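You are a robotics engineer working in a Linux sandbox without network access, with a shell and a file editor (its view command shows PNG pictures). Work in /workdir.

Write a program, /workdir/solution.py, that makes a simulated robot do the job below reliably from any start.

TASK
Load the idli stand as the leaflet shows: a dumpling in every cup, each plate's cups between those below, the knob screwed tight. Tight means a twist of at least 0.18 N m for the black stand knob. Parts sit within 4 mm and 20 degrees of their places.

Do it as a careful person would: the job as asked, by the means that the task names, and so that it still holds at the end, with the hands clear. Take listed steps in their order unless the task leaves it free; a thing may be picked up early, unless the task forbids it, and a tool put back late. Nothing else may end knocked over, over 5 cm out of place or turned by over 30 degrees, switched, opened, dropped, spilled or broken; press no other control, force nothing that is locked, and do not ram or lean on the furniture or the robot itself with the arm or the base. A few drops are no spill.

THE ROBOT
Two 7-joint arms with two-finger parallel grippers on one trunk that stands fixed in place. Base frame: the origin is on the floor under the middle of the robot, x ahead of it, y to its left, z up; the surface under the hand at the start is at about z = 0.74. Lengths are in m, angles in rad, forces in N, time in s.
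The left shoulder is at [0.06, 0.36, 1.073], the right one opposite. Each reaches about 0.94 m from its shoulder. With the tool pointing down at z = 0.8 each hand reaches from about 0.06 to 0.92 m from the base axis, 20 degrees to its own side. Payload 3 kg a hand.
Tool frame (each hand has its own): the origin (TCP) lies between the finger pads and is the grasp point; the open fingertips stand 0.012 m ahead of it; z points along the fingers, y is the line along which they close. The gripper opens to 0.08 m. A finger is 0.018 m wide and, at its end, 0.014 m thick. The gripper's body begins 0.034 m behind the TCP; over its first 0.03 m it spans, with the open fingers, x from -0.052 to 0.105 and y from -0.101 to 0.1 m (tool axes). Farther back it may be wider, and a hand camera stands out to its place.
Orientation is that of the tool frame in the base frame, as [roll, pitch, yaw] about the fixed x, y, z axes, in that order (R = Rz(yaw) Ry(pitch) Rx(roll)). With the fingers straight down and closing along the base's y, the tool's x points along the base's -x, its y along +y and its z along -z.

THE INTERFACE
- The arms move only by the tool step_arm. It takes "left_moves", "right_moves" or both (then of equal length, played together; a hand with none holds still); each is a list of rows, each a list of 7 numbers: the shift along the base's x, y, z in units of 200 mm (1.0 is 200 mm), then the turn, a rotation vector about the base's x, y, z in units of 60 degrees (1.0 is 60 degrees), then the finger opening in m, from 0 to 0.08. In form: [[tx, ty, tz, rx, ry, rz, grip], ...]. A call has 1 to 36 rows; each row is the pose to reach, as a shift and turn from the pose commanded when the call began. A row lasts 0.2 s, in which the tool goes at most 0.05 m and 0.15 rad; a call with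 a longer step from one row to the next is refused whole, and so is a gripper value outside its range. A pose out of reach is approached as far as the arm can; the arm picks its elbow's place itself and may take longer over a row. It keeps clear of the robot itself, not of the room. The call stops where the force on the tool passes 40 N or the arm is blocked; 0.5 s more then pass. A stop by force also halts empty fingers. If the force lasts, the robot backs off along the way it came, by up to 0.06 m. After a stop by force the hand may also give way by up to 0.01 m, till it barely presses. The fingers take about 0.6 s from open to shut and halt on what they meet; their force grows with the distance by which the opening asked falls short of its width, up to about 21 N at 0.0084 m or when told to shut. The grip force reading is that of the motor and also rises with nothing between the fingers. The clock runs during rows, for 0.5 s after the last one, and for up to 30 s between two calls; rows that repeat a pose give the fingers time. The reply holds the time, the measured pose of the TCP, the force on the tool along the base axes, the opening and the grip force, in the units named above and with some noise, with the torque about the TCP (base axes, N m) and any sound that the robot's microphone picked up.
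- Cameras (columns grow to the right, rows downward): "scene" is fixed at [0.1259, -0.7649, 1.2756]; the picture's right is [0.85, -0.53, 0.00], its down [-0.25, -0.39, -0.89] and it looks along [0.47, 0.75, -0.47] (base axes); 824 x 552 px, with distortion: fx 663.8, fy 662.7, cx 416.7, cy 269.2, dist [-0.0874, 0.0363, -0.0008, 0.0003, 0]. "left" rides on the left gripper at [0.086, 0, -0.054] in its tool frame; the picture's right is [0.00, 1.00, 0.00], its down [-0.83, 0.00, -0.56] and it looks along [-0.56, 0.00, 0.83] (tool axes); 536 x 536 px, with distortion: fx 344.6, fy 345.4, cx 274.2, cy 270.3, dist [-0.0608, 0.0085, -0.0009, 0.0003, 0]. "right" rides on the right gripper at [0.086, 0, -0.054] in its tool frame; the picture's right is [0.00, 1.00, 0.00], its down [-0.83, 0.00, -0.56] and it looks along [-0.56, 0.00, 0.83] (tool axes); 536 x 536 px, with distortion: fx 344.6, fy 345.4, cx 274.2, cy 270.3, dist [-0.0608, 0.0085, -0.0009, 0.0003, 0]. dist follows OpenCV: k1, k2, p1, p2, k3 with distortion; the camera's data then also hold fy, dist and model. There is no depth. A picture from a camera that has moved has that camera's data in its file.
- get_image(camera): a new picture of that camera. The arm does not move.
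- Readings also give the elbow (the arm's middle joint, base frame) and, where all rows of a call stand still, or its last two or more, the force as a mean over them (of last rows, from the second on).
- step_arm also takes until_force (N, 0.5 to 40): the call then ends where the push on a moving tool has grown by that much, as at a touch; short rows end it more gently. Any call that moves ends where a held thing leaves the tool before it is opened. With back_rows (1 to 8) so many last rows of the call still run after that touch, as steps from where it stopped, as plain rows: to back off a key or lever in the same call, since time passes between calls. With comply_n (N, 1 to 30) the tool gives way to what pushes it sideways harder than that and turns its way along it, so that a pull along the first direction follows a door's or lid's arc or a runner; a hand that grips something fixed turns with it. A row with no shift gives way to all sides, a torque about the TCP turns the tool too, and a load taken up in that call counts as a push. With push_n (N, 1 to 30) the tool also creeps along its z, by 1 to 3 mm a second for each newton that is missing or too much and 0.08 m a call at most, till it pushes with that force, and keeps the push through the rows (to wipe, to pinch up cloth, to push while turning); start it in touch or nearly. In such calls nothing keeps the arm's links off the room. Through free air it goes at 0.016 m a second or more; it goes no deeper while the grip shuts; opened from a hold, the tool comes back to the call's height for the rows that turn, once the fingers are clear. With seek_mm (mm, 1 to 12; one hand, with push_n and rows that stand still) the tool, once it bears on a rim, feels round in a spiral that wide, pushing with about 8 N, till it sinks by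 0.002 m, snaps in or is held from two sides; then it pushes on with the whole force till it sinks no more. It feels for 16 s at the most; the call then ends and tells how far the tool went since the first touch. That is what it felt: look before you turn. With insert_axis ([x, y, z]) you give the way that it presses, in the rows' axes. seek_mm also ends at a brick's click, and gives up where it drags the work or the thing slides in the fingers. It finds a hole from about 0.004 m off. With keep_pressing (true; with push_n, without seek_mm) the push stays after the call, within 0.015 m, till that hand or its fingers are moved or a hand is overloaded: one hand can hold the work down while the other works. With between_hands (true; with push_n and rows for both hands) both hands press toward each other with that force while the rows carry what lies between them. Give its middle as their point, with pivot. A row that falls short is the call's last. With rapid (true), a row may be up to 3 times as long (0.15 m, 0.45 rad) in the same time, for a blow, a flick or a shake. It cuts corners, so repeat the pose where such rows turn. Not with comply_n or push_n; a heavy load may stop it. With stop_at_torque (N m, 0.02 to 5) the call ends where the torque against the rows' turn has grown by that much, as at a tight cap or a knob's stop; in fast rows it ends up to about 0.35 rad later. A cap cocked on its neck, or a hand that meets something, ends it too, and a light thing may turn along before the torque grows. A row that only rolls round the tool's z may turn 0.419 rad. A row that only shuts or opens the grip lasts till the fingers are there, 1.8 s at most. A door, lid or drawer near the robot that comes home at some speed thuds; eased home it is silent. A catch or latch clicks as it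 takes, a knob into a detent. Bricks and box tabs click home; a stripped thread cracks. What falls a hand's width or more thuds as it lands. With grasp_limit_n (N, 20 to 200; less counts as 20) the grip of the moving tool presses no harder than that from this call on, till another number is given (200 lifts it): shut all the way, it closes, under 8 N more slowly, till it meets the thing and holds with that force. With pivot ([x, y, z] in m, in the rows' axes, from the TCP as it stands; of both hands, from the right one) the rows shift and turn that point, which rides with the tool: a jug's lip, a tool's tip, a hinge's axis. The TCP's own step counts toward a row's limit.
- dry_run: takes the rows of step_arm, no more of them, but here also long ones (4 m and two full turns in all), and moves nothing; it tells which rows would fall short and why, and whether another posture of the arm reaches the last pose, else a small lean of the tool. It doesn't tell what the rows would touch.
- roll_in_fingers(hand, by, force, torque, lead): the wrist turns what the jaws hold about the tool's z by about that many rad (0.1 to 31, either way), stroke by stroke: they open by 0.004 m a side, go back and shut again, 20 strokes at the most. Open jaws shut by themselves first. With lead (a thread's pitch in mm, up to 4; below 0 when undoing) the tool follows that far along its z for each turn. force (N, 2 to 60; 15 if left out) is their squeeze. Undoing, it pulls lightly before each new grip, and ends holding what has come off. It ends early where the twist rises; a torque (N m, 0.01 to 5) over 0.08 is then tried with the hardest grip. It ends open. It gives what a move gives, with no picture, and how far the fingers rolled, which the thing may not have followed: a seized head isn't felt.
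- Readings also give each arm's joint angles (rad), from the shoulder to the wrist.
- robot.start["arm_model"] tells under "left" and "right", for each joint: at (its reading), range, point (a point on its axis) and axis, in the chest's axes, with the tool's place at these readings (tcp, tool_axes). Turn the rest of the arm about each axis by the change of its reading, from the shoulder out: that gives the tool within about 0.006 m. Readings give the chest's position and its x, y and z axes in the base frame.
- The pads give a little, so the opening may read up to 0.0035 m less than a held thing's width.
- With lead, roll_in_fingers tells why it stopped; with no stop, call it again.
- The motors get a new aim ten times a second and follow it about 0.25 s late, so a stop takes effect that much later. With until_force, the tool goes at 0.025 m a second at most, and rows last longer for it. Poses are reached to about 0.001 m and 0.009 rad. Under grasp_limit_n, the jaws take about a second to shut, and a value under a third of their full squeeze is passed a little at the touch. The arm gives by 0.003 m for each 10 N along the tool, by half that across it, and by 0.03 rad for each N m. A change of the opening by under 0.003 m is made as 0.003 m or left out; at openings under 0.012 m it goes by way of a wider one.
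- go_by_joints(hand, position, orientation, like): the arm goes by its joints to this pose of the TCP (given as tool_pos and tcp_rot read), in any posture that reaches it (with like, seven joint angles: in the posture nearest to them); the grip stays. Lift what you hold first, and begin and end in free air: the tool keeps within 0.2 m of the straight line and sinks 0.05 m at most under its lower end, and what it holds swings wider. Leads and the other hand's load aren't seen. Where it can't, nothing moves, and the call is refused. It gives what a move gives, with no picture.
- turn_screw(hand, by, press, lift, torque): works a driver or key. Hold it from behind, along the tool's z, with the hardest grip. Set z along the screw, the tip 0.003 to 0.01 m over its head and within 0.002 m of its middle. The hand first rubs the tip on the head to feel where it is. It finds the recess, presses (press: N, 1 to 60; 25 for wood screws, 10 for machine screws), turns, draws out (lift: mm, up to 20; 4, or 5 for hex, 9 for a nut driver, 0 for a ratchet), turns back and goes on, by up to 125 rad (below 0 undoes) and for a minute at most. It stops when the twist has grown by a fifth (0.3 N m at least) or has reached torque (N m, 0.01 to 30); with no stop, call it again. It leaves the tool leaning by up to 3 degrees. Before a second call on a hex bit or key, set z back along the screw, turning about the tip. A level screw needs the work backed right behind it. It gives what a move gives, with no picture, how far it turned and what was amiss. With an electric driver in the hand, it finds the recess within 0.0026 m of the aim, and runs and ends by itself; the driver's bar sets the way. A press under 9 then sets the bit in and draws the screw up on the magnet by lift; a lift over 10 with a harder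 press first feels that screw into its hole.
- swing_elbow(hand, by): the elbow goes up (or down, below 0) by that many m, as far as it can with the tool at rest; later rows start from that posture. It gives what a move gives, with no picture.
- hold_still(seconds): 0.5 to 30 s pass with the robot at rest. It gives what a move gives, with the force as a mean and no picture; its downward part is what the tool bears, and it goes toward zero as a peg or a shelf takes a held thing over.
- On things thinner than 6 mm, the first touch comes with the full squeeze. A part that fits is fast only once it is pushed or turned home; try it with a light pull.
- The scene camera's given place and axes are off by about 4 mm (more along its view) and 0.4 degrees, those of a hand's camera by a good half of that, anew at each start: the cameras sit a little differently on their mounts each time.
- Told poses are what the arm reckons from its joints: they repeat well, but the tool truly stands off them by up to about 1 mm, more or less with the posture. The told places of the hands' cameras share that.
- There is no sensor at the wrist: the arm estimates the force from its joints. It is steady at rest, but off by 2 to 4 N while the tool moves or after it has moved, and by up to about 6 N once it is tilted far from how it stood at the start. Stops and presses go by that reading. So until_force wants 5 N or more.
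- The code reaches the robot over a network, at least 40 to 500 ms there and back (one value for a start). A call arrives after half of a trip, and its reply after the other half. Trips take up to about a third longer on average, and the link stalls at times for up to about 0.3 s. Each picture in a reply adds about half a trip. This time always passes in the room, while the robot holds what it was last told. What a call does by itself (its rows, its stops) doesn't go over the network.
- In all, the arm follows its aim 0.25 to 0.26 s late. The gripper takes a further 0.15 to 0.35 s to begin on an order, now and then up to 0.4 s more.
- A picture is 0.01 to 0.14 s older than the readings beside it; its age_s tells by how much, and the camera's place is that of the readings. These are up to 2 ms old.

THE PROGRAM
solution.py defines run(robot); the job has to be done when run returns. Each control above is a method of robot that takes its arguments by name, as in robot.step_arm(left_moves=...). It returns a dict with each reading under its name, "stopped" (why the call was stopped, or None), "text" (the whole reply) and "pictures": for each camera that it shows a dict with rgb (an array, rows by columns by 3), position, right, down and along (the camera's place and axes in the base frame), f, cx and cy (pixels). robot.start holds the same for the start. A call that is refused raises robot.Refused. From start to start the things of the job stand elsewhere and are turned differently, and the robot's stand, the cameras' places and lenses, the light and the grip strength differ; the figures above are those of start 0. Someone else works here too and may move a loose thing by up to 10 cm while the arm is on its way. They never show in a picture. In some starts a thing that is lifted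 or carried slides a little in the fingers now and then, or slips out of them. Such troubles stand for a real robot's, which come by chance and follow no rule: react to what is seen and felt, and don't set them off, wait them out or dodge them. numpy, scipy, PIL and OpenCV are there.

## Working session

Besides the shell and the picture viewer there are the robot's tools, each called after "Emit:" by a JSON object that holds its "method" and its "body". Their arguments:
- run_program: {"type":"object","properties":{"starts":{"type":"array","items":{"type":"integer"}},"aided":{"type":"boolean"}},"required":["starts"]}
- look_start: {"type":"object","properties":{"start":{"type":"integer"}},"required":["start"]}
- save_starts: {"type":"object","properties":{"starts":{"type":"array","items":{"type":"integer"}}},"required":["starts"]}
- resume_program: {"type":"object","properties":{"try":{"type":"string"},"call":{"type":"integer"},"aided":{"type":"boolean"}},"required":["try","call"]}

Start 0 reads:
t: 0.0
left_tool_pos: [0.5616, 0.2068, 0.9899]
left_tcp_rot: [3.142, 0.0, -3.14]
left_contact_force: [0.0, 0.0, 0.0]
left_moment: [0.0, 0.0, 0.0]
left_finger_gap: 0.08
left_gripper_force: 0.1
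left_joint angles: [0.209, 0.031, 0.087, 2.253, -0.003, 0.855, 0.3]
left_elbow: [0.1488, 0.3341, 1.3861]
right_tool_pos: [0.5776, -0.2066, 1.0604]
right_tcp_rot: [-3.141, 0.0, -3.141]
right_contact_force: [0.0, 0.0, 0.0]
right_moment: [0.0, 0.0, 0.0]
right_finger_gap: 0.08
right_gripper_force: 0.1
right_joint angles: [0.215, -0.012, 0.072, 2.114, 0.0, 1.042, 0.286]
right_elbow: [0.1351, -0.3371, 1.3901]
chest position: [0.0, 0.0002, 1.0729]
chest axes: [[1.0, 0.0004, 0.0], [-0.0004, 1.0, 0.0], [0.0, 0.0, 1.0]]
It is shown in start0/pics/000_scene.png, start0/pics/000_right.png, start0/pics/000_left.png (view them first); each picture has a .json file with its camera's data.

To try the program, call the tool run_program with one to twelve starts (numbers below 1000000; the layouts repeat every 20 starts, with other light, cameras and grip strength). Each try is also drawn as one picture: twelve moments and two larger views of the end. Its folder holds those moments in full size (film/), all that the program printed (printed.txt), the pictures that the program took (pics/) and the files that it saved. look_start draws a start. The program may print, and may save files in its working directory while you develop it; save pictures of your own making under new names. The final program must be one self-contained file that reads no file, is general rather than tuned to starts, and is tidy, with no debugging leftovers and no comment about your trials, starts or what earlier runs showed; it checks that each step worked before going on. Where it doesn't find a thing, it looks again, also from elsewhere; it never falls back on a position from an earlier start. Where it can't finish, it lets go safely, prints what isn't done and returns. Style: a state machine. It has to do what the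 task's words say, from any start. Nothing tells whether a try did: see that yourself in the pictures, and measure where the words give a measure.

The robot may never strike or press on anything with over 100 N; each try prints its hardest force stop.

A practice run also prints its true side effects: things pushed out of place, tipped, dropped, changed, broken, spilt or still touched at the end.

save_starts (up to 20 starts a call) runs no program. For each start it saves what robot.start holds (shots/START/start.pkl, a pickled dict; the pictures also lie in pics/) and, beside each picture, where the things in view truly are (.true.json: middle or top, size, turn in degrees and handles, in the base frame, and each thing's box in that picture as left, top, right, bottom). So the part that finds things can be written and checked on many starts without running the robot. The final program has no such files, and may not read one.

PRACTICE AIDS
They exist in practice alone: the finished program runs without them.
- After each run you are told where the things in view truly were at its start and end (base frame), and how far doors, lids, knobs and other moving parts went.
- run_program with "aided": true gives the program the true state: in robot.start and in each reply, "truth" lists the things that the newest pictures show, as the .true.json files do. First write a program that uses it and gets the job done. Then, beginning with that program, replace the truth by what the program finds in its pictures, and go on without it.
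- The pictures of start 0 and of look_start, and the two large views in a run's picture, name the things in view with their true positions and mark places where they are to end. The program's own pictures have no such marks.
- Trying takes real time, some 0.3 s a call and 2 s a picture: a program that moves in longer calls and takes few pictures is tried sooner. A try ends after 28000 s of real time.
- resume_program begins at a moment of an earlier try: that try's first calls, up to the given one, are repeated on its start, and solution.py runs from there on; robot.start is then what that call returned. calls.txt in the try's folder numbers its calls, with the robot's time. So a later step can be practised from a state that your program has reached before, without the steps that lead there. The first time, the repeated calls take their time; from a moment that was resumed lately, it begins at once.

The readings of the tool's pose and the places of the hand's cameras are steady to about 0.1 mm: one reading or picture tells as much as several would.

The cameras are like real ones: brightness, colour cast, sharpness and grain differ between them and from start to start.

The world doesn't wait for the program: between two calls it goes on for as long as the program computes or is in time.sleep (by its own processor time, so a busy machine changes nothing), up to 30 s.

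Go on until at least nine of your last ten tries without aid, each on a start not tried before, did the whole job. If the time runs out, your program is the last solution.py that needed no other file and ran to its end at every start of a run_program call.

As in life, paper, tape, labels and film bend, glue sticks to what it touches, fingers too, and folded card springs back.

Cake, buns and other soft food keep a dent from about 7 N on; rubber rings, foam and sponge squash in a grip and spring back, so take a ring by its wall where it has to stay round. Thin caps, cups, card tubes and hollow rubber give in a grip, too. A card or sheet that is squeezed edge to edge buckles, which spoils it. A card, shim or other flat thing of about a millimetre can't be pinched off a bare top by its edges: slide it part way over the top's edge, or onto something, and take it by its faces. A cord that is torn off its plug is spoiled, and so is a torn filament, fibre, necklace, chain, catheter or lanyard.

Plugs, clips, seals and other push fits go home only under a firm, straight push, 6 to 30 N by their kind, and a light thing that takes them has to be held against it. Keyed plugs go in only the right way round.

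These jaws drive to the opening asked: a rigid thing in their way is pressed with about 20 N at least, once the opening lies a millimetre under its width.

```bash
cd /workdir; ls -laR . | head -50; cat start0/pics/*.json; nproc; free -g; python3 -c "import sys,cv2,scipy,numpy;print(sys.version,cv2.__version__,scipy.__version__,numpy.__version__)"
```

```text
.:
total 16
drwxr-xr-x  4 agent agent 4096 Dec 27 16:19 .
drwxr-xr-x 22 root  root  4096 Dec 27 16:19 ..
drwxr-xr-x  2 agent agent 4096 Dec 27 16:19 pics
drwxr-xr-x  3 agent agent 4096 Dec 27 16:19 start0

./pics:
total 8
drwxr-xr-x 2 agent agent 4096 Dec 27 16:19 .
drwxr-xr-x 4 agent agent 4096 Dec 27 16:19 ..

./start0:
total 12
drwxr-xr-x 3 agent agent 4096 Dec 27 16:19 .
drwxr-xr-x 4 agent agent 4096 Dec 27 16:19 ..
drwxr-xr-x 2 agent agent 4096 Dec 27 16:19 pics

./start0/pics:
total 1432
drwxr-xr-x 2 agent agent   4096 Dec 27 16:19 .
drwxr-xr-x 3 agent agent   4096 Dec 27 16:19 ..
-rw-r--r-- 1 agent agent    274 Jan  1  1970 000_left.json
-rw-r--r-- 1 agent agent 433634 Jan  1  1970 000_left.png
-rw-r--r-- 1 agent agent    269 Jan  1  1970 000_right.json
-rw-r--r-- 1 agent agent 435555 Jan  1  1970 000_right.png
-rw-r--r-- 1 agent agent    276 Jan  1  1970 000_scene.json
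-rw-r--r-- 1 agent agent 571604 Jan  1  1970 000_scene.png
{"position": [0.4757, 0.2066, 1.0441], "right": [-0.0005, 1.0, 0.0006], "down": [0.8268, 0.0001, 0.5624], "along": [0.5624, 0.0007, -0.8268], "f": 344.6, "cx": 274.2, "cy": 270.3, "fy": 345.4, "dist": [-0.0608, 0.0085, -0.0009, 0.0003, 0], "model": "radial", "age_s": 0.027}{"position": [0.4915, -0.2067, 1.1146], "right": [0.0, 1.0, 0.0008], "down": [0.827, -0.0005, 0.5621], "along": [0.5621, 0.0006, -0.827], "f": 344.6, "cx": 274.2, "cy": 270.3, "fy": 345.4, "dist": [-0.0608, 0.0085, -0.0009, 0.0003, 0], "model": "radial", "age_s": 0.04}{"position": [0.1259, -0.7649, 1.2756], "right": [0.8483, -0.5295, 0.0], "down": [-0.2462, -0.3945, -0.8853], "along": [0.4688, 0.751, -0.465], "f": 663.8, "cx": 416.7, "cy": 269.2, "fy": 662.7, "dist": [-0.0874, 0.0363, -0.0008, 0.0003, 0], "model": "radial", "age_s": 0.015}2
               total        used        free      shared  buff/cache   available
Mem:               3           0           3           0           0           3
Swap:              0           0           0
3.13.15 (main, Aug  5 2026, 12:25:43) [GCC 15.3.0] 4.12.0 1.16.1 2.3.5
```

View /workdir/start0/pics/000_scene.png

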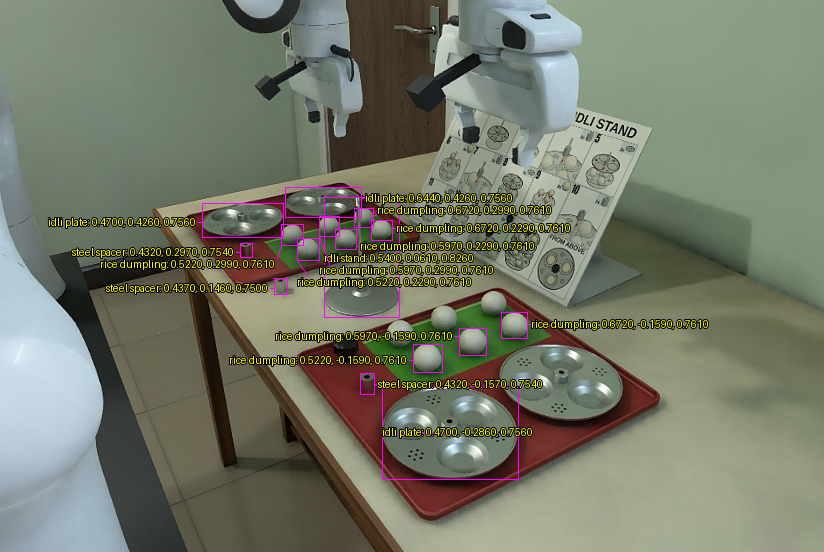

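View /workdir/start0/pics/000_right.png

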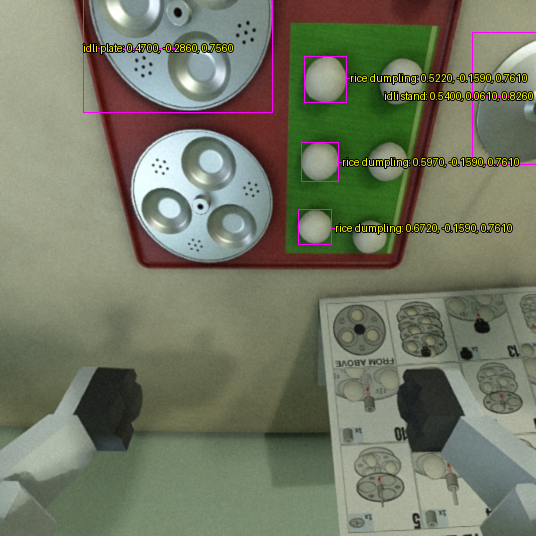

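View /workdir/start0/pics/000_left.png

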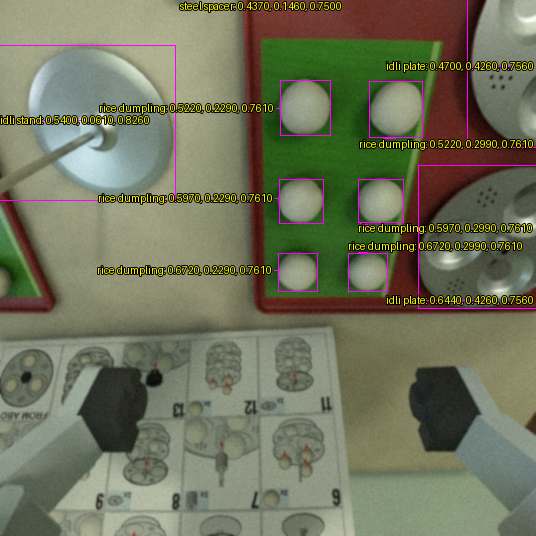

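Emit:
{"method": "save_starts", "body": {"starts": [0,1,2,3,4,5,6,7,8,9,10,11,12,13,14,15,16,17,18,19]}}

```text
shots/0: start.pkl, pics/000_scene.true.json, pics/000_right.true.json, pics/000_left.true.json
shots/1: start.pkl, pics/000_scene.true.json, pics/000_right.true.json, pics/000_left.true.json
shots/2: start.pkl, pics/000_scene.true.json, pics/000_right.true.json, pics/000_left.true.json
shots/3: start.pkl, pics/000_scene.true.json, pics/000_right.true.json, pics/000_left.true.json
shots/4: start.pkl, pics/000_scene.true.json, pics/000_right.true.json, pics/000_left.true.json
shots/5: start.pkl, pics/000_scene.true.json, pics/000_right.true.json, pics/000_left.true.json
shots/6: start.pkl, pics/000_scene.true.json, pics/000_right.true.json, pics/000_left.true.json
shots/7: start.pkl, pics/000_scene.true.json, pics/000_right.true.json, pics/000_left.true.json
shots/8: start.pkl, pics/000_scene.true.json, pics/000_right.true.json, pics/000_left.true.json
shots/9: start.pkl, pics/000_scene.true.json, pics/000_right.true.json, pics/000_left.true.json
shots/10: start.pkl, pics/000_scene.true.json, pics/000_right.true.json, pics/000_left.true.json
shots/11: start.pkl, pics/000_scene.true.json, pics/000_right.true.json, pics/000_left.true.json
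shots/12: start.pkl, pics/000_scene.true.json, pics/000_right.true.json, pics/000_left.true.json
shots/13: start.pkl, pics/000_scene.true.json, pics/000_right.true.json, pics/000_left.true.json
shots/14: start.pkl, pics/000_scene.true.json, pics/000_right.true.json, pics/000_left.true.json
shots/15: start.pkl, pics/000_scene.true.json, pics/000_right.true.json, pics/000_left.true.json
shots/16: start.pkl, pics/000_scene.true.json, pics/000_right.true.json, pics/000_left.true.json
shots/17: start.pkl, pics/000_scene.true.json, pics/000_right.true.json, pics/000_left.true.json
shots/18: start.pkl, pics/000_scene.true.json, pics/000_right.true.json, pics/000_left.true.json
shots/19: start.pkl, pics/000_scene.true.json, pics/000_right.true.json, pics/000_left.true.json
```

Emit:
{"method": "look_start", "body": {"start": 1}}

```text
t: 0.0
left_tool_pos: [0.4744, 0.2673, 1.0448]
left_tcp_rot: [3.141, 0.0, 3.142]
left_contact_force: [0.0, 0.0, 0.0]
left_moment: [0.0, 0.0, 0.0]
left_finger_gap: 0.0801
left_gripper_force: 0.2
left_joint angles: [0.086, -0.342, 0.131, 2.505, 0.052, 0.977, 0.18]
left_elbow: [0.03, 0.352, 1.398]
right_tool_pos: [0.5595, -0.2132, 1.0211]
right_tcp_rot: [-3.14, 0.0, -3.14]
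right_contact_force: [0.0, 0.0, 0.0]
right_moment: [0.0, 0.0, 0.0]
right_finger_gap: 0.0801
right_gripper_force: 0.0
right_joint angles: [0.208, -0.024, 0.079, 2.232, 0.0, 0.932, 0.283]
right_elbow: [0.1319, -0.3379, 1.3911]
chest position: [0.0002, 0.0001, 1.0729]
chest axes: [[1.0, 0.0004, 0.0], [-0.0004, 1.0, 0.0], [0.0, 0.0, 1.0]]
pictures: runs/002_start1/pics/000_scene.png, runs/002_start1/pics/000_right.png, runs/002_start1/pics/000_left.png
```

```bash
cd /workdir; ls shots/0 shots/0/pics; cat shots/0/pics/000_scene.true.json; echo; python3 -c "
import pickle
s=pickle.load(open('shots/0/start.pkl','rb'))
for k,v in s.items():
    if k=='pictures':
        for c,p in v.items(): print(c,{a:(b if a!='rgb' else b.shape) for a,b in p.items()})
    else: print(k,':',v)
"
```

```text
shots/0:
pics
start.pkl

shots/0/pics:
000_left.json
000_left.png
000_left.true.json
000_right.json
000_right.png
000_right.true.json
000_scene.json
000_scene.png
000_scene.true.json
{"time_s": 0.0, "things": [{"name": "idli stand", "centre": [0.54, 0.061, 0.826], "size": [0.12, 0.12, 0.172], "yaw": -84.0, "tilt": 0, "foot_top_z": [0.74, 0.912], "box": [324, 197, 399, 317]}, {"name": "idli plate", "centre": [0.47, 0.426, 0.756], "size": [0.156, 0.156, 0.024], "yaw": -90.0, "tilt": 0, "foot_top_z": [0.744, 0.768], "box": [202, 203, 283, 237]}, {"name": "rice dumpling", "centre": [0.522, 0.299, 0.761], "size": [0.038, 0.038, 0.034], "yaw": -90.0, "tilt": 0, "foot_top_z": [0.744, 0.778], "box": [281, 224, 303, 245]}, {"name": "rice dumpling", "centre": [0.597, 0.299, 0.761], "size": [0.038, 0.038, 0.034], "yaw": -40.0, "tilt": 0, "foot_top_z": [0.744, 0.778], "box": [319, 216, 339, 236]}, {"name": "rice dumpling", "centre": [0.672, 0.299, 0.761], "size": [0.038, 0.038, 0.034], "yaw": 10.0, "tilt":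 0, "foot_top_z": [0.744, 0.778], "box": [354, 208, 373, 227]}, {"name": "steel spacer", "centre": [0.432, 0.297, 0.754], "size": [0.018, 0.018, 0.02], "yaw": -90.0, "tilt": 0, "foot_top_z": [0.744, 0.764], "box": [240, 243, 252, 257]}, {"name": "idli plate", "centre": [0.47, -0.286, 0.756], "size": [0.156, 0.156, 0.024], "yaw": -75.0, "tilt": 0, "foot_top_z": [0.744, 0.768], "box": [382, 386, 518, 479]}, {"name": "rice dumpling", "centre": [0.522, -0.159, 0.761], "size": [0.038, 0.038, 0.034], "yaw": -70.0, "tilt": 0, "foot_top_z": [0.744, 0.778], "box": [413, 344, 442, 372]}, {"name": "rice dumpling", "centre": [0.597, -0.159, 0.761], "size": [0.038, 0.038, 0.034], "yaw": -20.0, "tilt": 0, "foot_top_z": [0.744, 0.778], "box": [459, 328, 486, 355]}, {"name": "rice dumpling", "centre": [0.672, -0.159, 0.761], "size": [0.038, 0.038, 0.034], "yaw": 30.0, "tilt": 0, "foot_top_z": [0.744, 0.778], "box": [501, 312, 527, 338]}, {"name": "steel spacer", "centre": [0.432, -0.157, 0.754], "size": [0.018, 0.018, 0.02], "yaw": -90.0, "tilt": 0, "foot_top_z": [0.744, 0.764], "box": [360, 373, 374, 394]}, {"name": "idli plate", "centre": [0.644, 0.426, 0.756], "size": [0.156, 0.156, 0.024], "yaw": -60.0, "tilt": 0, "foot_top_z": [0.744, 0.768], "box": [285, 187, 361, 217]}, {"name": "rice dumpling", "centre": [0.522, 0.229, 0.761], "size": [0.038, 0.038, 0.034], "yaw": -50.0, "tilt": 0, "foot_top_z": [0.744, 0.778], "box": [297, 238, 319, 260]}, {"name": "rice dumpling", "centre": [0.597, 0.229, 0.761], "size": [0.038, 0.038, 0.034], "yaw": 0.0, "tilt": 0, "foot_top_z": [0.744, 0.778], "box": [335, 229, 356, 249]}, {"name": "rice dumpling", "centre": [0.672, 0.229, 0.761], "size": [0.038, 0.038, 0.034], "yaw": 50.0, "tilt": 0, "foot_top_z": [0.744, 0.778], "box": [371, 220, 392, 240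]}, {"name": "steel spacer", "centre": [0.437, 0.146, 0.75], "size": [0.018, 0.018, 0.02], "yaw": 112.0, "tilt": 0, "foot_top_z": [0.74, 0.76], "box": [274, 278, 287, 294]}]}
stopped : None
text : t: 0.0
left_tool_pos: [0.5616, 0.2068, 0.9899]
left_tcp_rot: [3.142, 0.0, -3.14]
left_contact_force: [0.0, 0.0, 0.0]
left_moment: [0.0, 0.0, 0.0]
left_finger_gap: 0.08
left_gripper_force: 0.1
left_joint angles: [0.209, 0.031, 0.087, 2.253, -0.003, 0.855, 0.3]
left_elbow: [0.1488, 0.3341, 1.3861]
right_tool_pos: [0.5776, -0.2066, 1.0604]
right_tcp_rot: [-3.141, 0.0, -3.141]
right_contact_force: [0.0, 0.0, 0.0]
right_moment: [0.0, 0.0, 0.0]
right_finger_gap: 0.08
right_gripper_force: 0.1
right_joint angles: [0.215, -0.012, 0.072, 2.114, 0.0, 1.042, 0.286]
right_elbow: [0.1351, -0.3371, 1.3901]
chest position: [0.0, 0.0002, 1.0729]
chest axes: [[1.0, 0.0004, 0.0], [-0.0004, 1.0, 0.0], [0.0, 0.0, 1.0]]
t : 0.0
left_tool_pos : [0.5616, 0.2068, 0.9899]
left_tcp_rot : [3.142, 0.0, -3.14]
left_contact_force : [0.0, 0.0, 0.0]
left_moment : [0.0, 0.0, 0.0]
left_finger_gap : 0.08
left_gripper_force : 0.1
left_joint angles : [0.209, 0.031, 0.087, 2.253, -0.003, 0.855, 0.3]
left_elbow : [0.1488, 0.3341, 1.3861]
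right_tool_pos : [0.5776, -0.2066, 1.0604]
right_tcp_rot : [-3.141, 0.0, -3.141]
right_contact_force : [0.0, 0.0, 0.0]
right_moment : [0.0, 0.0, 0.0]
right_finger_gap : 0.08
right_gripper_force : 0.1
right_joint angles : [0.215, -0.012, 0.072, 2.114, 0.0, 1.042, 0.286]
right_elbow : [0.1351, -0.3371, 1.3901]
chest position : [0.0, 0.0002, 1.0729]
chest axes : [[1.0, 0.0004, 0.0], [-0.0004, 1.0, 0.0], [0.0, 0.0, 1.0]]
scene {'position': array([ 0.1259, -0.7649,  1.2756]), 'right': array([ 0.8483, -0.5295,  0.    ]), 'down': array([-0.2462, -0.3945, -0.8853]), 'along': array([ 0.4688,  0.751 , -0.465 ]), 'f': 663.8, 'cx': 416.7, 'cy': 269.2, 'fy': 662.7, 'dist': array([-0.0874,  0.0363, -0.0008,  0.0003,  0.    ]), 'model': 'radial', 'age_s': 0.015, 'rgb': (552, 824, 3)}
right {'position': array([ 0.4915, -0.2067,  1.1146]), 'right': array([0.e+00, 1.e+00, 8.e-04]), 'down': array([ 8.270e-01, -5.000e-04,  5.621e-01]), 'along': array([ 5.621e-01,  6.000e-04, -8.270e-01]), 'f': 344.6, 'cx': 274.2, 'cy': 270.3, 'fy': 345.4, 'dist': array([-0.0608,  0.0085, -0.0009,  0.0003,  0.    ]), 'model': 'radial', 'age_s': 0.04, 'rgb': (536, 536, 3)}
left {'position': array([0.4757, 0.2066, 1.0441]), 'right': array([-5.e-04,  1.e+00,  6.e-04]), 'down': array([8.268e-01, 1.000e-04, 5.624e-01]), 'along': array([ 5.624e-01,  7.000e-04, -8.268e-01]), 'f': 344.6, 'cx': 274.2, 'cy': 270.3, 'fy': 345.4, 'dist': array([-0.0608,  0.0085, -0.0009,  0.0003,  0.    ]), 'model': 'radial', 'age_s': 0.027, 'rgb': (536, 536, 3)}
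arm_model : {'left': {'at': [0.20944, 0.03211, 0.08744, 2.25374, -0.00314, 0.85521, 0.30002], 'range': [[-2.86234, 2.86234], [-1.72788, 1.72788], [-2.86234, 2.86234], [0.10472, 3.03687], [-2.86234, 2.86234], [-0.57596, 3.12414], [-3.64774, 2.07694]], 'point': [[0.06, 0.36, 0.0], [0.06, 0.36, 0.0], [0.0699, 0.3579, 0.3158], [0.1488, 0.3338, 0.3132], [0.4776, 0.2326, 0.1237], [0.4776, 0.2326, 0.1237], [0.5617, 0.2066, 0.0168]], 'axis': [[0.0, 0.0, -1.0], [0.208, 0.9781, 0.0], [-0.0314, 0.0067, -0.9995], [0.2926, 0.9562, -0.0028], [-0.7215, 0.2227, 0.6556], [0.2946, 0.9556, -0.0004], [-0.0004, 0.0005, 1.0]], 'slides': [False, False, False, False, False, False, False], 'tcp': [0.5618, 0.2066, -0.0832], 'tool_axes': [[-1.0, -0.001, -0.0004], [-0.001, 1.0, -0.0005], [0.0004, -0.0005, -1.0]]}, 'right': {'at': [0.2152, -0.01292, 0.07226, 2.1129, 0.00052, 1.04161, 0.28693], 'range': [[-2.86234, 2.86234], [-1.72788, 1.72788], [-2.86234, 2.86234], [0.10472, 3.03687], [-2.86234, 2.86234], [-0.57596, 3.12414], [-3.64774, 2.07694]], 'point': [[0.06, -0.36, 0.0], [0.06, -0.36, 0.0], [0.056, -0.3609, 0.316], [0.1351, -0.3375, 0.317], [0.493, -0.2318, 0.1944], [0.493, -0.2318, 0.1944], [0.5774, -0.2069, 0.0874]], 'axis': [[0.0, 0.0, 1.0], [-0.2136, 0.9769, 0.0], [-0.0126, -0.0028, 0.9999], [-0.2836, 0.9589, -0.0009], [0.8279, 0.2444, -0.5048], [-0.2834, 0.959, -0.0005], [0.0001, -0.0005, -1.0]], 'slides': [False, False, False, False, False, False, False], 'tcp': [0.5774, -0.2069, -0.0126], 'tool_axes': [[-1.0, -0.0004, -0.0001], [-0.0004, 1.0, -0.0005], [0.0001, -0.0005, -1.0]]}}
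```

View /workdir/runs/002_start1/pics/000_scene.png

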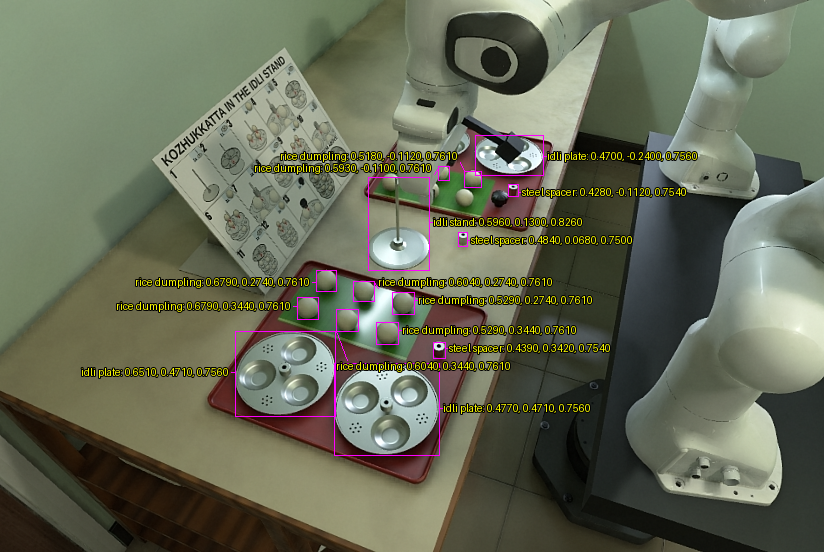

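```bash
cd /workdir; mkdir -p tmp; cat > tmp/tile.py <<'E'
import pickle,cv2,numpy as np
for g in range(4):
    ims=[]
    for i in range(g*5,g*5+5):
        s=pickle.load(open(f'shots/{i}/start.pkl','rb'))
        p=s['pictures']
        im=p['scene']['rgb'].copy()
        im=cv2.resize(im,(824,552))
        cv2.putText(im,str(i),(10,30),0,1,(255,255,0),2)
        ims.append(im)
        print(i,p['scene']['rgb'].shape,p['scene']['position'],p['scene']['f'],p['left']['rgb'].shape,p['left']['f'],p['right']['f'],s['left_tool_pos'],s['right_tool_pos'],s['chest position'])
    ims.append(ims[0]*0)
    T=np.vstack([np.hstack(ims[0:2]),np.hstack(ims[2:4]),np.hstack(ims[4:6])])
    cv2.imwrite(f'tmp/tile{g}.png',T[...,::-1])
E
python3 tmp/tile.py
python3 - <<'E'
import json,glob
for i in range(20):
    d={}
    for f in glob.glob(f'/workdir/shots/{i}/pics/*.true.json'):
        for t in json.load(open(f))['things']:
            d[(t['name'],tuple(t['centre']))]=t
    print('---',i)
    for k in sorted(d):
        t=d[k]
        if 'dumpling' in k[0]: continue
        print(k,t['size'],t['yaw'],t['foot_top_z'],{a:b for a,b in t.items() if a not in('name','centre','size','yaw','foot_top_z','box','tilt')})
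    print([k[1][:2] for k in sorted(d) if 'dumpling' in k[0]], {tuple(d[k]['size']) for k in d if 'dumpling' in k[0]})
E
```

```text
0 (552, 824, 3) [ 0.1259 -0.7649  1.2756] 663.8 (536, 536, 3) 344.6 344.6 [0.5616, 0.2068, 0.9899] [0.5776, -0.2066, 1.0604] [0.0, 0.0002, 1.0729]
1 (552, 824, 3) [0.2793 0.8686 1.5131] 568.6 (536, 536, 3) 344.6 344.6 [0.4744, 0.2673, 1.0448] [0.5595, -0.2132, 1.0211] [0.0002, 0.0001, 1.0729]
2 (552, 824, 3) [ 0.0351 -0.6603  1.4296] 616.1 (536, 536, 3) 344.6 344.6 [0.4659, 0.2313, 1.0565] [0.5526, -0.2835, 1.0766] [0.0, -0.0001, 1.073]
3 (552, 824, 3) [0.1065 0.0936 1.8466] 693.6 (536, 536, 3) 344.6 344.6 [0.6616, 0.1991, 1.0745] [0.512, -0.2953, 0.9897] [-0.0002, -0.0001, 1.0731]
4 (552, 824, 3) [0.0794 0.9212 1.4549] 593.2 (536, 536, 3) 344.6 344.6 [0.4425, 0.2824, 1.0291] [0.4836, -0.0371, 0.9936] [-0.0001, -0.0003, 1.0732]
5 (552, 824, 3) [0.0237 0.0442 1.8408] 693.6 (536, 536, 3) 344.6 344.6 [0.5015, 0.28, 1.0119] [0.5546, -0.1604, 1.0427] [0.0001, 0.0001, 1.073]
6 (552, 824, 3) [-0.0053 -0.7112  1.4336] 660.8 (536, 536, 3) 344.6 344.6 [0.5389, 0.1918, 1.0149] [0.5052, -0.366, 1.0572] [-0.0, -0.0, 1.0732]
7 (552, 824, 3) [0.0449 0.7564 1.4723] 559.7 (536, 536, 3) 344.6 344.6 [0.6022, 0.2861, 1.076] [0.5794, -0.2903, 1.0009] [0.0001, 0.0001, 1.0731]
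8 (552, 824, 3) [0.0772 0.6854 1.5374] 582.2 (536, 536, 3) 344.6 344.6 [0.6336, 0.2817, 1.0743] [0.6299, -0.2593, 1.0379] [0.0, 0.0001, 1.0729]
9 (552, 824, 3) [0.1101 0.8278 1.4355] 577.3 (536, 536, 3) 344.6 344.6 [0.6101, 0.2496, 0.9966] [0.5753, -0.1593, 1.0536] [0.0001, -0.0001, 1.0728]
10 (552, 824, 3) [0.0837 0.719  1.4719] 620.8 (536, 536, 3) 344.6 344.6 [0.5366, 0.1549, 1.0111] [0.5475, -0.2333, 1.0725] [0.0001, -0.0001, 1.0731]
11 (552, 824, 3) [0.293  0.7797 1.5906] 545.1 (536, 536, 3) 344.6 344.6 [0.5031, 0.2169, 1.0746] [0.5551, -0.165, 1.0075] [-0.0, -0.0, 1.0733]
12 (552, 824, 3) [0.1072 0.6998 1.5603] 602.7 (536, 536, 3) 344.6 344.6 [0.592, 0.1566, 1.0063] [0.5002, -0.2931, 1.0219] [-0.0, -0.0002, 1.0732]
13 (552, 824, 3) [-0.036   0.7931  1.3988] 621.1 (536, 536, 3) 344.6 344.6 [0.5538, 0.2986, 0.9989] [0.6546, -0.1954, 1.0008] [-0.0001, -0.0002, 1.073]
14 (552, 824, 3) [0.0239 0.0527 1.84  ] 693.6 (536, 536, 3) 344.6 344.6 [0.5549, 0.2968, 1.0283] [0.5987, -0.2439, 1.0868] [0.0, 0.0001, 1.0731]
15 (552, 824, 3) [ 0.072  -0.6401  1.4298] 624.3 (536, 536, 3) 344.6 344.6 [0.5183, 0.2545, 1.0549] [0.6041, -0.2745, 1.0496] [-0.0001, -0.0, 1.0729]
16 (552, 824, 3) [0.0212 1.3218 2.0057] 693.6 (536, 536, 3) 344.6 344.6 [0.5461, 0.1445, 0.9971] [0.5786, -0.3467, 1.0501] [-0.0002, 0.0001, 1.073]
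17 (552, 824, 3) [ 0.1483 -0.0059  1.8358] 693.6 (536, 536, 3) 344.6 344.6 [0.6463, 0.1693, 1.0025] [0.5826, -0.3386, 1.0489] [-0.0, -0.0001, 1.073]
18 (552, 824, 3) [0.0247 0.8759 1.1627] 693.6 (536, 536, 3) 344.6 344.6 [0.5463, 0.2032, 1.04] [0.5348, -0.2084, 1.0091] [0.0001, 0.0002, 1.0731]
19 (552, 824, 3) [0.017  0.7279 1.5679] 573.5 (536, 536, 3) 344.6 344.6 [0.5309, 0.2232, 1.0814] [0.5116, -0.1834, 0.9998] [0.0, 0.0, 1.0731]
--- 0
('idli plate', (0.47, -0.286, 0.756)) [0.156, 0.156, 0.024] -75.0 [0.744, 0.768] {}
('idli plate', (0.47, 0.426, 0.756)) [0.156, 0.156, 0.024] -90.0 [0.744, 0.768] {}
('idli plate', (0.644, 0.426, 0.756)) [0.156, 0.156, 0.024] -60.0 [0.744, 0.768] {}
('idli stand', (0.54, 0.061, 0.826)) [0.12, 0.12, 0.172] -84.0 [0.74, 0.912] {}
('steel spacer', (0.432, -0.157, 0.754)) [0.018, 0.018, 0.02] -90.0 [0.744, 0.764] {}
('steel spacer', (0.432, 0.297, 0.754)) [0.018, 0.018, 0.02] -90.0 [0.744, 0.764] {}
('steel spacer', (0.437, 0.146, 0.75)) [0.018, 0.018, 0.02] 112.0 [0.74, 0.76] {}
[(0.522, -0.159), (0.522, 0.229), (0.522, 0.299), (0.597, -0.159), (0.597, 0.229), (0.597, 0.299), (0.672, -0.159), (0.672, 0.229), (0.672, 0.299)] {(0.038, 0.038, 0.034)}
--- 1
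('idli plate', (0.47, -0.24, 0.756)) [0.156, 0.156, 0.024] -73.0 [0.744, 0.768] {}
('idli plate', (0.477, 0.471, 0.756)) [0.156, 0.156, 0.024] -90.0 [0.744, 0.768] {}
('idli plate', (0.651, 0.471, 0.756)) [0.156, 0.156, 0.024] -60.0 [0.744, 0.768] {}
('idli stand', (0.596, 0.13, 0.826)) [0.12, 0.12, 0.172] -105.0 [0.74, 0.912] {}
('steel spacer', (0.428, -0.112, 0.754)) [0.018, 0.018, 0.02] -88.0 [0.744, 0.764] {}
('steel spacer', (0.439, 0.342, 0.754)) [0.018, 0.018, 0.02] -90.0 [0.744, 0.764] {}
('steel spacer', (0.484, 0.068, 0.75)) [0.018, 0.018, 0.02] -144.0 [0.74, 0.76] {}
[(0.518, -0.112), (0.529, 0.274), (0.529, 0.344), (0.593, -0.11), (0.604, 0.274), (0.604, 0.344), (0.668, -0.108), (0.679, 0.274), (0.679, 0.344)] {(0.038, 0.038, 0.034)}
--- 2
('idli plate', (0.421, 0.425, 0.756)) [0.156, 0.156, 0.024] -89.0 [0.744, 0.768] {}
('idli plate', (0.422, -0.294, 0.756)) [0.156, 0.156, 0.024] -73.0 [0.744, 0.768] {}
('idli plate', (0.595, 0.428, 0.756)) [0.156, 0.156, 0.024] -59.0 [0.744, 0.768] {}
('idli stand', (0.514, 0.046, 0.826)) [0.12, 0.12, 0.172] -91.0 [0.74, 0.912] {}
('steel spacer', (0.38, -0.166, 0.754)) [0.018, 0.018, 0.02] -88.0 [0.744, 0.764] {}
('steel spacer', (0.385, 0.295, 0.754)) [0.018, 0.018, 0.02] -89.0 [0.744, 0.764] {}
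('steel spacer', (0.41, 0.054, 0.75)) [0.018, 0.018, 0.02] 136.0 [0.74, 0.76] {}
[(0.47, -0.166), (0.474, 0.299), (0.486, 0.212), (0.545, -0.163), (0.549, 0.3), (0.551, 0.23), (0.62, -0.161), (0.621, 0.218), (0.624, 0.301)] {(0.038, 0.038, 0.034)}
--- 3
('idli plate', (0.402, 0.369, 0.756)) [0.156, 0.156, 0.024] -89.0 [0.744, 0.768] {}
('idli plate', (0.42, -0.328, 0.756)) [0.156, 0.156, 0.024] -79.0 [0.744, 0.768] {}
('idli plate', (0.576, 0.371, 0.756)) [0.156, 0.156, 0.024] -59.0 [0.744, 0.768] {}
('idli stand', (0.538, 0.02, 0.826)) [0.12, 0.12, 0.172] -100.0 [0.74, 0.912] {}
('steel spacer', (0.365, 0.24, 0.754)) [0.018, 0.018, 0.02] -89.0 [0.744, 0.764] {}
('steel spacer', (0.391, -0.197, 0.754)) [0.018, 0.018, 0.02] -94.0 [0.744, 0.764] {}
('steel spacer', (0.441, 0.033, 0.75)) [0.018, 0.018, 0.02] 165.0 [0.74, 0.76] {}
[(0.455, 0.243), (0.456, 0.173), (0.481, -0.205), (0.53, 0.244), (0.531, 0.174), (0.556, -0.211), (0.605, 0.244), (0.606, 0.174), (0.63, -0.216)] {(0.038, 0.038, 0.034)}
--- 4
('idli plate', (0.368, -0.18, 0.756)) [0.156, 0.156, 0.024] -73.0 [0.744, 0.768] {}
('idli plate', (0.37, 0.526, 0.756)) [0.156, 0.156, 0.024] -90.0 [0.744, 0.768] {}
('idli plate', (0.544, 0.526, 0.756)) [0.156, 0.156, 0.024] -60.0 [0.744, 0.768] {}
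('idli stand', (0.485, 0.162, 0.826)) [0.12, 0.12, 0.172] -93.0 [0.74, 0.912] {}
('steel spacer', (0.327, -0.052, 0.754)) [0.018, 0.018, 0.02] -88.0 [0.744, 0.764] {}
('steel spacer', (0.332, 0.397, 0.754)) [0.018, 0.018, 0.02] -90.0 [0.744, 0.764] {}
('steel spacer', (0.383, 0.256, 0.75)) [0.018, 0.018, 0.02] 165.0 [0.74, 0.76] {}
[(0.417, -0.052), (0.422, 0.329), (0.422, 0.399), (0.492, -0.05), (0.497, 0.329), (0.497, 0.399), (0.567, -0.048), (0.572, 0.329), (0.572, 0.399)] {(0.038, 0.038, 0.034)}
--- 5
('idli plate', (0.37, 0.426, 0.756)) [0.156, 0.156, 0.024] -90.0 [0.744, 0.768] {}
('idli plate', (0.382, -0.289, 0.756)) [0.156, 0.156, 0.024] -74.0 [0.744, 0.768] {}
('idli plate', (0.544, 0.426, 0.756)) [0.156, 0.156, 0.024] -60.0 [0.744, 0.768] {}
('idli stand', (0.487, 0.059, 0.826)) [0.12, 0.12, 0.172] -94.0 [0.74, 0.912] {}
('steel spacer', (0.332, 0.297, 0.754)) [0.018, 0.018, 0.02] -90.0 [0.744, 0.764] {}
('steel spacer', (0.343, -0.16, 0.754)) [0.018, 0.018, 0.02] -89.0 [0.744, 0.764] {}
('steel spacer', (0.371, 0.081, 0.75)) [0.018, 0.018, 0.02] 46.0 [0.74, 0.76] {}
[(0.404, 0.218), (0.422, 0.299), (0.433, -0.161), (0.495, 0.21), (0.497, 0.299), (0.508, -0.161), (0.572, 0.229), (0.572, 0.299), (0.583, -0.16)] {(0.038, 0.038, 0.034)}
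--- 6
('idli plate', (0.45, 0.328, 0.756)) [0.156, 0.156, 0.024] -88.0 [0.744, 0.768] {}
('idli plate', (0.477, -0.381, 0.756)) [0.156, 0.156, 0.024] -77.0 [0.744, 0.768] {}
('idli plate', (0.624, 0.333, 0.756)) [0.156, 0.156, 0.024] -58.0 [0.744, 0.768] {}
('idli stand', (0.553, -0.052, 0.826)) [0.12, 0.12, 0.172] -96.0 [0.74, 0.912] {}
('steel spacer', (0.416, 0.198, 0.754)) [0.018, 0.018, 0.02] -88.0 [0.744, 0.764] {}
('steel spacer', (0.443, -0.251, 0.754)) [0.018, 0.018, 0.02] -92.0 [0.744, 0.764] {}
('steel spacer', (0.443, 0.166, 0.754)) [0.018, 0.018, 0.02] -97.0 [0.744, 0.764] {}
[(0.506, 0.202), (0.525, 0.126), (0.533, -0.256), (0.581, 0.205), (0.583, 0.135), (0.608, -0.258), (0.656, 0.207), (0.658, 0.137), (0.683, -0.261)] {(0.038, 0.038, 0.034)}
--- 7
('idli plate', (0.423, -0.302, 0.756)) [0.156, 0.156, 0.024] -69.0 [0.744, 0.768] {}
('idli plate', (0.434, 0.435, 0.756)) [0.156, 0.156, 0.024] -92.0 [0.744, 0.768] {}
('idli plate', (0.608, 0.43, 0.756)) [0.156, 0.156, 0.024] -62.0 [0.744, 0.768] {}
('idli stand', (0.492, 0.068, 0.826)) [0.12, 0.12, 0.172] -100.0 [0.74, 0.912] {}
('steel spacer', (0.371, -0.178, 0.754)) [0.018, 0.018, 0.02] -84.0 [0.744, 0.764] {}
('steel spacer', (0.392, 0.307, 0.754)) [0.018, 0.018, 0.02] -92.0 [0.744, 0.764] {}
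('steel spacer', (0.623, 0.145, 0.75)) [0.018, 0.018, 0.02] -19.0 [0.74, 0.76] {}
[(0.461, -0.17), (0.48, 0.236), (0.482, 0.306), (0.536, -0.162), (0.555, 0.234), (0.557, 0.304), (0.61, -0.155), (0.63, 0.232), (0.632, 0.302)] {(0.038, 0.038, 0.034)}
--- 8
('idli plate', (0.42, -0.336, 0.756)) [0.156, 0.156, 0.024] -75.0 [0.744, 0.768] {}
('idli plate', (0.42, 0.376, 0.756)) [0.156, 0.156, 0.024] -90.0 [0.744, 0.768] {}
('idli plate', (0.594, 0.376, 0.756)) [0.156, 0.156, 0.024] -60.0 [0.744, 0.768] {}
('idli stand', (0.548, -0.006, 0.826)) [0.12, 0.12, 0.172] -101.0 [0.74, 0.912] {}
('steel spacer', (0.382, -0.207, 0.754)) [0.018, 0.018, 0.02] -90.0 [0.744, 0.764] {}
('steel spacer', (0.382, 0.247, 0.754)) [0.018, 0.018, 0.02] -90.0 [0.744, 0.764] {}
('steel spacer', (0.399, 0.0, 0.75)) [0.018, 0.018, 0.02] 125.0 [0.74, 0.76] {}
[(0.472, -0.209), (0.472, 0.179), (0.472, 0.249), (0.547, -0.209), (0.547, 0.179), (0.547, 0.249), (0.622, -0.209), (0.622, 0.179), (0.622, 0.249)] {(0.038, 0.038, 0.034)}
--- 9
('idli plate', (0.461, 0.431, 0.756)) [0.156, 0.156, 0.024] -91.0 [0.744, 0.768] {}
('idli plate', (0.47, -0.286, 0.756)) [0.156, 0.156, 0.024] -75.0 [0.744, 0.768] {}
('idli plate', (0.635, 0.43, 0.756)) [0.156, 0.156, 0.024] -61.0 [0.744, 0.768] {}
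('idli stand', (0.592, 0.066, 0.826)) [0.12, 0.12, 0.172] -86.0 [0.74, 0.912] {}
('steel spacer', (0.422, 0.303, 0.754)) [0.018, 0.018, 0.02] -91.0 [0.744, 0.764] {}
('steel spacer', (0.432, -0.157, 0.754)) [0.018, 0.018, 0.02] -90.0 [0.744, 0.764] {}
('steel spacer', (0.448, 0.083, 0.75)) [0.018, 0.018, 0.02] -26.0 [0.74, 0.76] {}
[(0.509, 0.247), (0.512, 0.304), (0.522, -0.159), (0.587, 0.233), (0.587, 0.303), (0.597, -0.159), (0.662, 0.232), (0.662, 0.302), (0.672, -0.159)] {(0.038, 0.038, 0.034)}
--- 10
('idli plate', (0.47, -0.336, 0.756)) [0.156, 0.156, 0.024] -75.0 [0.744, 0.768] {}
('idli plate', (0.476, 0.381, 0.756)) [0.156, 0.156, 0.024] -90.0 [0.744, 0.768] {}
('idli plate', (0.65, 0.38, 0.756)) [0.156, 0.156, 0.024] -60.0 [0.744, 0.768] {}
('idli stand', (0.586, 0.02, 0.826)) [0.12, 0.12, 0.172] -100.0 [0.74, 0.912] {}
('steel spacer', (0.432, -0.207, 0.754)) [0.018, 0.018, 0.02] -90.0 [0.744, 0.764] {}
('steel spacer', (0.438, 0.253, 0.754)) [0.018, 0.018, 0.02] -90.0 [0.744, 0.764] {}
('steel spacer', (0.455, 0.214, 0.754)) [0.018, 0.018, 0.02] -116.0 [0.744, 0.764] {}
[(0.522, -0.209), (0.527, 0.184), (0.528, 0.254), (0.597, -0.209), (0.602, 0.184), (0.603, 0.254), (0.672, -0.209), (0.677, 0.183), (0.678, 0.253)] {(0.038, 0.038, 0.034)}
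--- 11
('idli plate', (0.42, -0.286, 0.756)) [0.156, 0.156, 0.024] -75.0 [0.744, 0.768] {}
('idli plate', (0.422, 0.421, 0.756)) [0.156, 0.156, 0.024] -88.0 [0.744, 0.768] {}
('idli plate', (0.596, 0.429, 0.756)) [0.156, 0.156, 0.024] -58.0 [0.744, 0.768] {}
('idli stand', (0.496, 0.063, 0.826)) [0.12, 0.12, 0.172] -74.0 [0.74, 0.912] {}
('steel spacer', (0.382, -0.157, 0.754)) [0.018, 0.018, 0.02] -90.0 [0.744, 0.764] {}
('steel spacer', (0.384, 0.142, 0.75)) [0.018, 0.018, 0.02] -18.0 [0.74, 0.76] {}
('steel spacer', (0.39, 0.291, 0.754)) [0.018, 0.018, 0.02] -88.0 [0.744, 0.764] {}
[(0.472, -0.159), (0.48, 0.297), (0.483, 0.227), (0.547, -0.159), (0.555, 0.3), (0.558, 0.23), (0.622, -0.159), (0.63, 0.303), (0.633, 0.233)] {(0.038, 0.038, 0.034)}
--- 12
('idli plate', (0.367, -0.342, 0.756)) [0.156, 0.156, 0.024] -78.0 [0.744, 0.768] {}
('idli plate', (0.374, 0.362, 0.756)) [0.156, 0.156, 0.024] -89.0 [0.744, 0.768] {}
('idli plate', (0.548, 0.364, 0.756)) [0.156, 0.156, 0.024] -59.0 [0.744, 0.768] {}
('idli stand', (0.472, 0.02, 0.826)) [0.12, 0.12, 0.172] -86.0 [0.74, 0.912] {}
('steel spacer', (0.335, -0.211, 0.754)) [0.018, 0.018, 0.02] -93.0 [0.744, 0.764] {}
('steel spacer', (0.338, 0.232, 0.754)) [0.018, 0.018, 0.02] -89.0 [0.744, 0.764] {}
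('steel spacer', (0.361, 0.141, 0.754)) [0.018, 0.018, 0.02] -71.0 [0.744, 0.764] {}
[(0.425, -0.217), (0.428, 0.236), (0.429, 0.166), (0.499, 0.155), (0.5, -0.221), (0.503, 0.237), (0.575, -0.224), (0.578, 0.238), (0.579, 0.168)] {(0.038, 0.038, 0.034)}
--- 13
('idli plate', (0.416, 0.432, 0.756)) [0.156, 0.156, 0.024] -89.0 [0.744, 0.768] {}
('idli plate', (0.429, -0.29, 0.756)) [0.156, 0.156, 0.024] -75.0 [0.744, 0.768] {}
('idli plate', (0.59, 0.434, 0.756)) [0.156, 0.156, 0.024] -59.0 [0.744, 0.768] {}
('idli stand', (0.509, 0.074, 0.826)) [0.12, 0.12, 0.172] -97.0 [0.74, 0.912] {}
('steel spacer', (0.379, 0.303, 0.754)) [0.018, 0.018, 0.02] -89.0 [0.744, 0.764] {}
('steel spacer', (0.386, 0.106, 0.75)) [0.018, 0.018, 0.02] -154.0 [0.74, 0.76] {}
('steel spacer', (0.391, -0.161, 0.754)) [0.018, 0.018, 0.02] -90.0 [0.744, 0.764] {}
[(0.469, 0.306), (0.47, 0.236), (0.481, -0.163), (0.544, 0.307), (0.545, 0.237), (0.556, -0.162), (0.619, 0.308), (0.631, -0.162), (0.631, 0.243)] {(0.038, 0.038, 0.034)}
--- 14
('idli plate', (0.357, 0.434, 0.756)) [0.156, 0.156, 0.024] -91.0 [0.744, 0.768] {}
('idli plate', (0.376, -0.278, 0.756)) [0.156, 0.156, 0.024] -76.0 [0.744, 0.768] {}
('idli plate', (0.531, 0.432, 0.756)) [0.156, 0.156, 0.024] -61.0 [0.744, 0.768] {}
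('idli stand', (0.466, 0.062, 0.826)) [0.12, 0.12, 0.172] -66.0 [0.74, 0.912] {}
('steel spacer', (0.318, 0.306, 0.754)) [0.018, 0.018, 0.02] -91.0 [0.744, 0.764] {}
('steel spacer', (0.34, -0.148, 0.754)) [0.018, 0.018, 0.02] -91.0 [0.744, 0.764] {}
('steel spacer', (0.359, 0.21, 0.754)) [0.018, 0.018, 0.02] 25.0 [0.744, 0.764] {}
[(0.408, 0.307), (0.418, 0.227), (0.43, -0.152), (0.482, 0.236), (0.483, 0.306), (0.505, -0.153), (0.557, 0.235), (0.558, 0.305), (0.58, -0.154)] {(0.038, 0.038, 0.034)}
--- 15
('idli plate', (0.473, -0.283, 0.756)) [0.156, 0.156, 0.024] -72.0 [0.744, 0.768] {}
('idli plate', (0.473, 0.411, 0.756)) [0.156, 0.156, 0.024] -90.0 [0.744, 0.768] {}
('idli plate', (0.647, 0.411, 0.756)) [0.156, 0.156, 0.024] -60.0 [0.744, 0.768] {}
('idli stand', (0.573, 0.075, 0.826)) [0.12, 0.12, 0.172] -77.0 [0.74, 0.912] {}
('steel spacer', (0.429, -0.156, 0.754)) [0.018, 0.018, 0.02] -87.0 [0.744, 0.764] {}
('steel spacer', (0.435, 0.281, 0.754)) [0.018, 0.018, 0.02] -90.0 [0.744, 0.764] {}
('steel spacer', (0.689, 0.12, 0.75)) [0.018, 0.018, 0.02] 82.0 [0.74, 0.76] {}
[(0.519, -0.153), (0.525, 0.214), (0.525, 0.284), (0.594, -0.15), (0.6, 0.214), (0.6, 0.284), (0.668, -0.146), (0.675, 0.214), (0.675, 0.284)] {(0.038, 0.038, 0.034)}
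--- 16
('idli plate', (0.395, 0.379, 0.756)) [0.156, 0.156, 0.024] -89.0 [0.744, 0.768] {}
('idli plate', (0.426, -0.325, 0.756)) [0.156, 0.156, 0.024] -77.0 [0.744, 0.768] {}
('idli plate', (0.569, 0.381, 0.756)) [0.156, 0.156, 0.024] -59.0 [0.744, 0.768] {}
('idli stand', (0.513, 0.015, 0.826)) [0.12, 0.12, 0.172] -83.0 [0.74, 0.912] {}
('steel spacer', (0.359, 0.249, 0.754)) [0.018, 0.018, 0.02] -89.0 [0.744, 0.764] {}
('steel spacer', (0.392, -0.194, 0.754)) [0.018, 0.018, 0.02] -92.0 [0.744, 0.764] {}
('steel spacer', (0.396, 0.15, 0.754)) [0.018, 0.018, 0.02] 33.0 [0.744, 0.764] {}
[(0.449, 0.253), (0.45, 0.183), (0.482, -0.199), (0.524, 0.253), (0.525, 0.183), (0.557, -0.201), (0.599, 0.254), (0.61, 0.182), (0.631, -0.204)] {(0.038, 0.038, 0.034)}
--- 17
('idli plate', (0.472, -0.385, 0.756)) [0.156, 0.156, 0.024] -73.0 [0.744, 0.768] {}
('idli plate', (0.481, 0.33, 0.756)) [0.156, 0.156, 0.024] -90.0 [0.744, 0.768] {}
('idli plate', (0.655, 0.329, 0.756)) [0.156, 0.156, 0.024] -60.0 [0.744, 0.768] {}
('idli stand', (0.538, -0.037, 0.826)) [0.12, 0.12, 0.172] -103.0 [0.74, 0.912] {}
('steel spacer', (0.43, -0.258, 0.754)) [0.018, 0.018, 0.02] -88.0 [0.744, 0.764] {}
('steel spacer', (0.443, 0.201, 0.754)) [0.018, 0.018, 0.02] -90.0 [0.744, 0.764] {}
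('steel spacer', (0.638, -0.028, 0.75)) [0.018, 0.018, 0.02] 179.0 [0.74, 0.76] {}
[(0.52, -0.257), (0.532, 0.133), (0.533, 0.203), (0.595, -0.255), (0.607, 0.132), (0.608, 0.202), (0.67, -0.252), (0.682, 0.132), (0.683, 0.202)] {(0.038, 0.038, 0.034)}
--- 18
('idli plate', (0.47, -0.286, 0.756)) [0.156, 0.156, 0.024] -75.0 [0.744, 0.768] {}
('idli plate', (0.478, 0.422, 0.756)) [0.156, 0.156, 0.024] -93.0 [0.744, 0.768] {}
('idli plate', (0.652, 0.414, 0.756)) [0.156, 0.156, 0.024] -63.0 [0.744, 0.768] {}
('idli stand', (0.576, 0.038, 0.826)) [0.12, 0.12, 0.172] -87.0 [0.74, 0.912] {}
('steel spacer', (0.432, -0.157, 0.754)) [0.018, 0.018, 0.02] -90.0 [0.744, 0.764] {}
('steel spacer', (0.434, 0.295, 0.754)) [0.018, 0.018, 0.02] -93.0 [0.744, 0.764] {}
('steel spacer', (0.448, 0.197, 0.754)) [0.018, 0.018, 0.02] -129.0 [0.744, 0.764] {}
[(0.521, 0.223), (0.522, -0.159), (0.524, 0.293), (0.597, -0.159), (0.599, 0.289), (0.615, 0.201), (0.672, -0.159), (0.674, 0.286), (0.684, 0.211)] {(0.038, 0.038, 0.034)}
--- 19
('idli plate', (0.357, 0.427, 0.756)) [0.156, 0.156, 0.024] -86.0 [0.744, 0.768] {}
('idli plate', (0.382, -0.287, 0.756)) [0.156, 0.156, 0.024] -75.0 [0.744, 0.768] {}
('idli plate', (0.531, 0.438, 0.756)) [0.156, 0.156, 0.024] -56.0 [0.744, 0.768] {}
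('idli stand', (0.436, 0.042, 0.826)) [0.12, 0.12, 0.172] -90.0 [0.74, 0.912] {}
('steel spacer', (0.327, 0.295, 0.754)) [0.018, 0.018, 0.02] -86.0 [0.744, 0.764] {}
('steel spacer', (0.343, -0.158, 0.754)) [0.018, 0.018, 0.02] -90.0 [0.744, 0.764] {}
('steel spacer', (0.585, 0.146, 0.75)) [0.018, 0.018, 0.02] 109.0 [0.74, 0.76] {}
[(0.417, 0.303), (0.422, 0.233), (0.433, -0.16), (0.492, 0.308), (0.496, 0.238), (0.508, -0.159), (0.567, 0.313), (0.571, 0.243), (0.583, -0.159)] {(0.038, 0.038, 0.034)}
```

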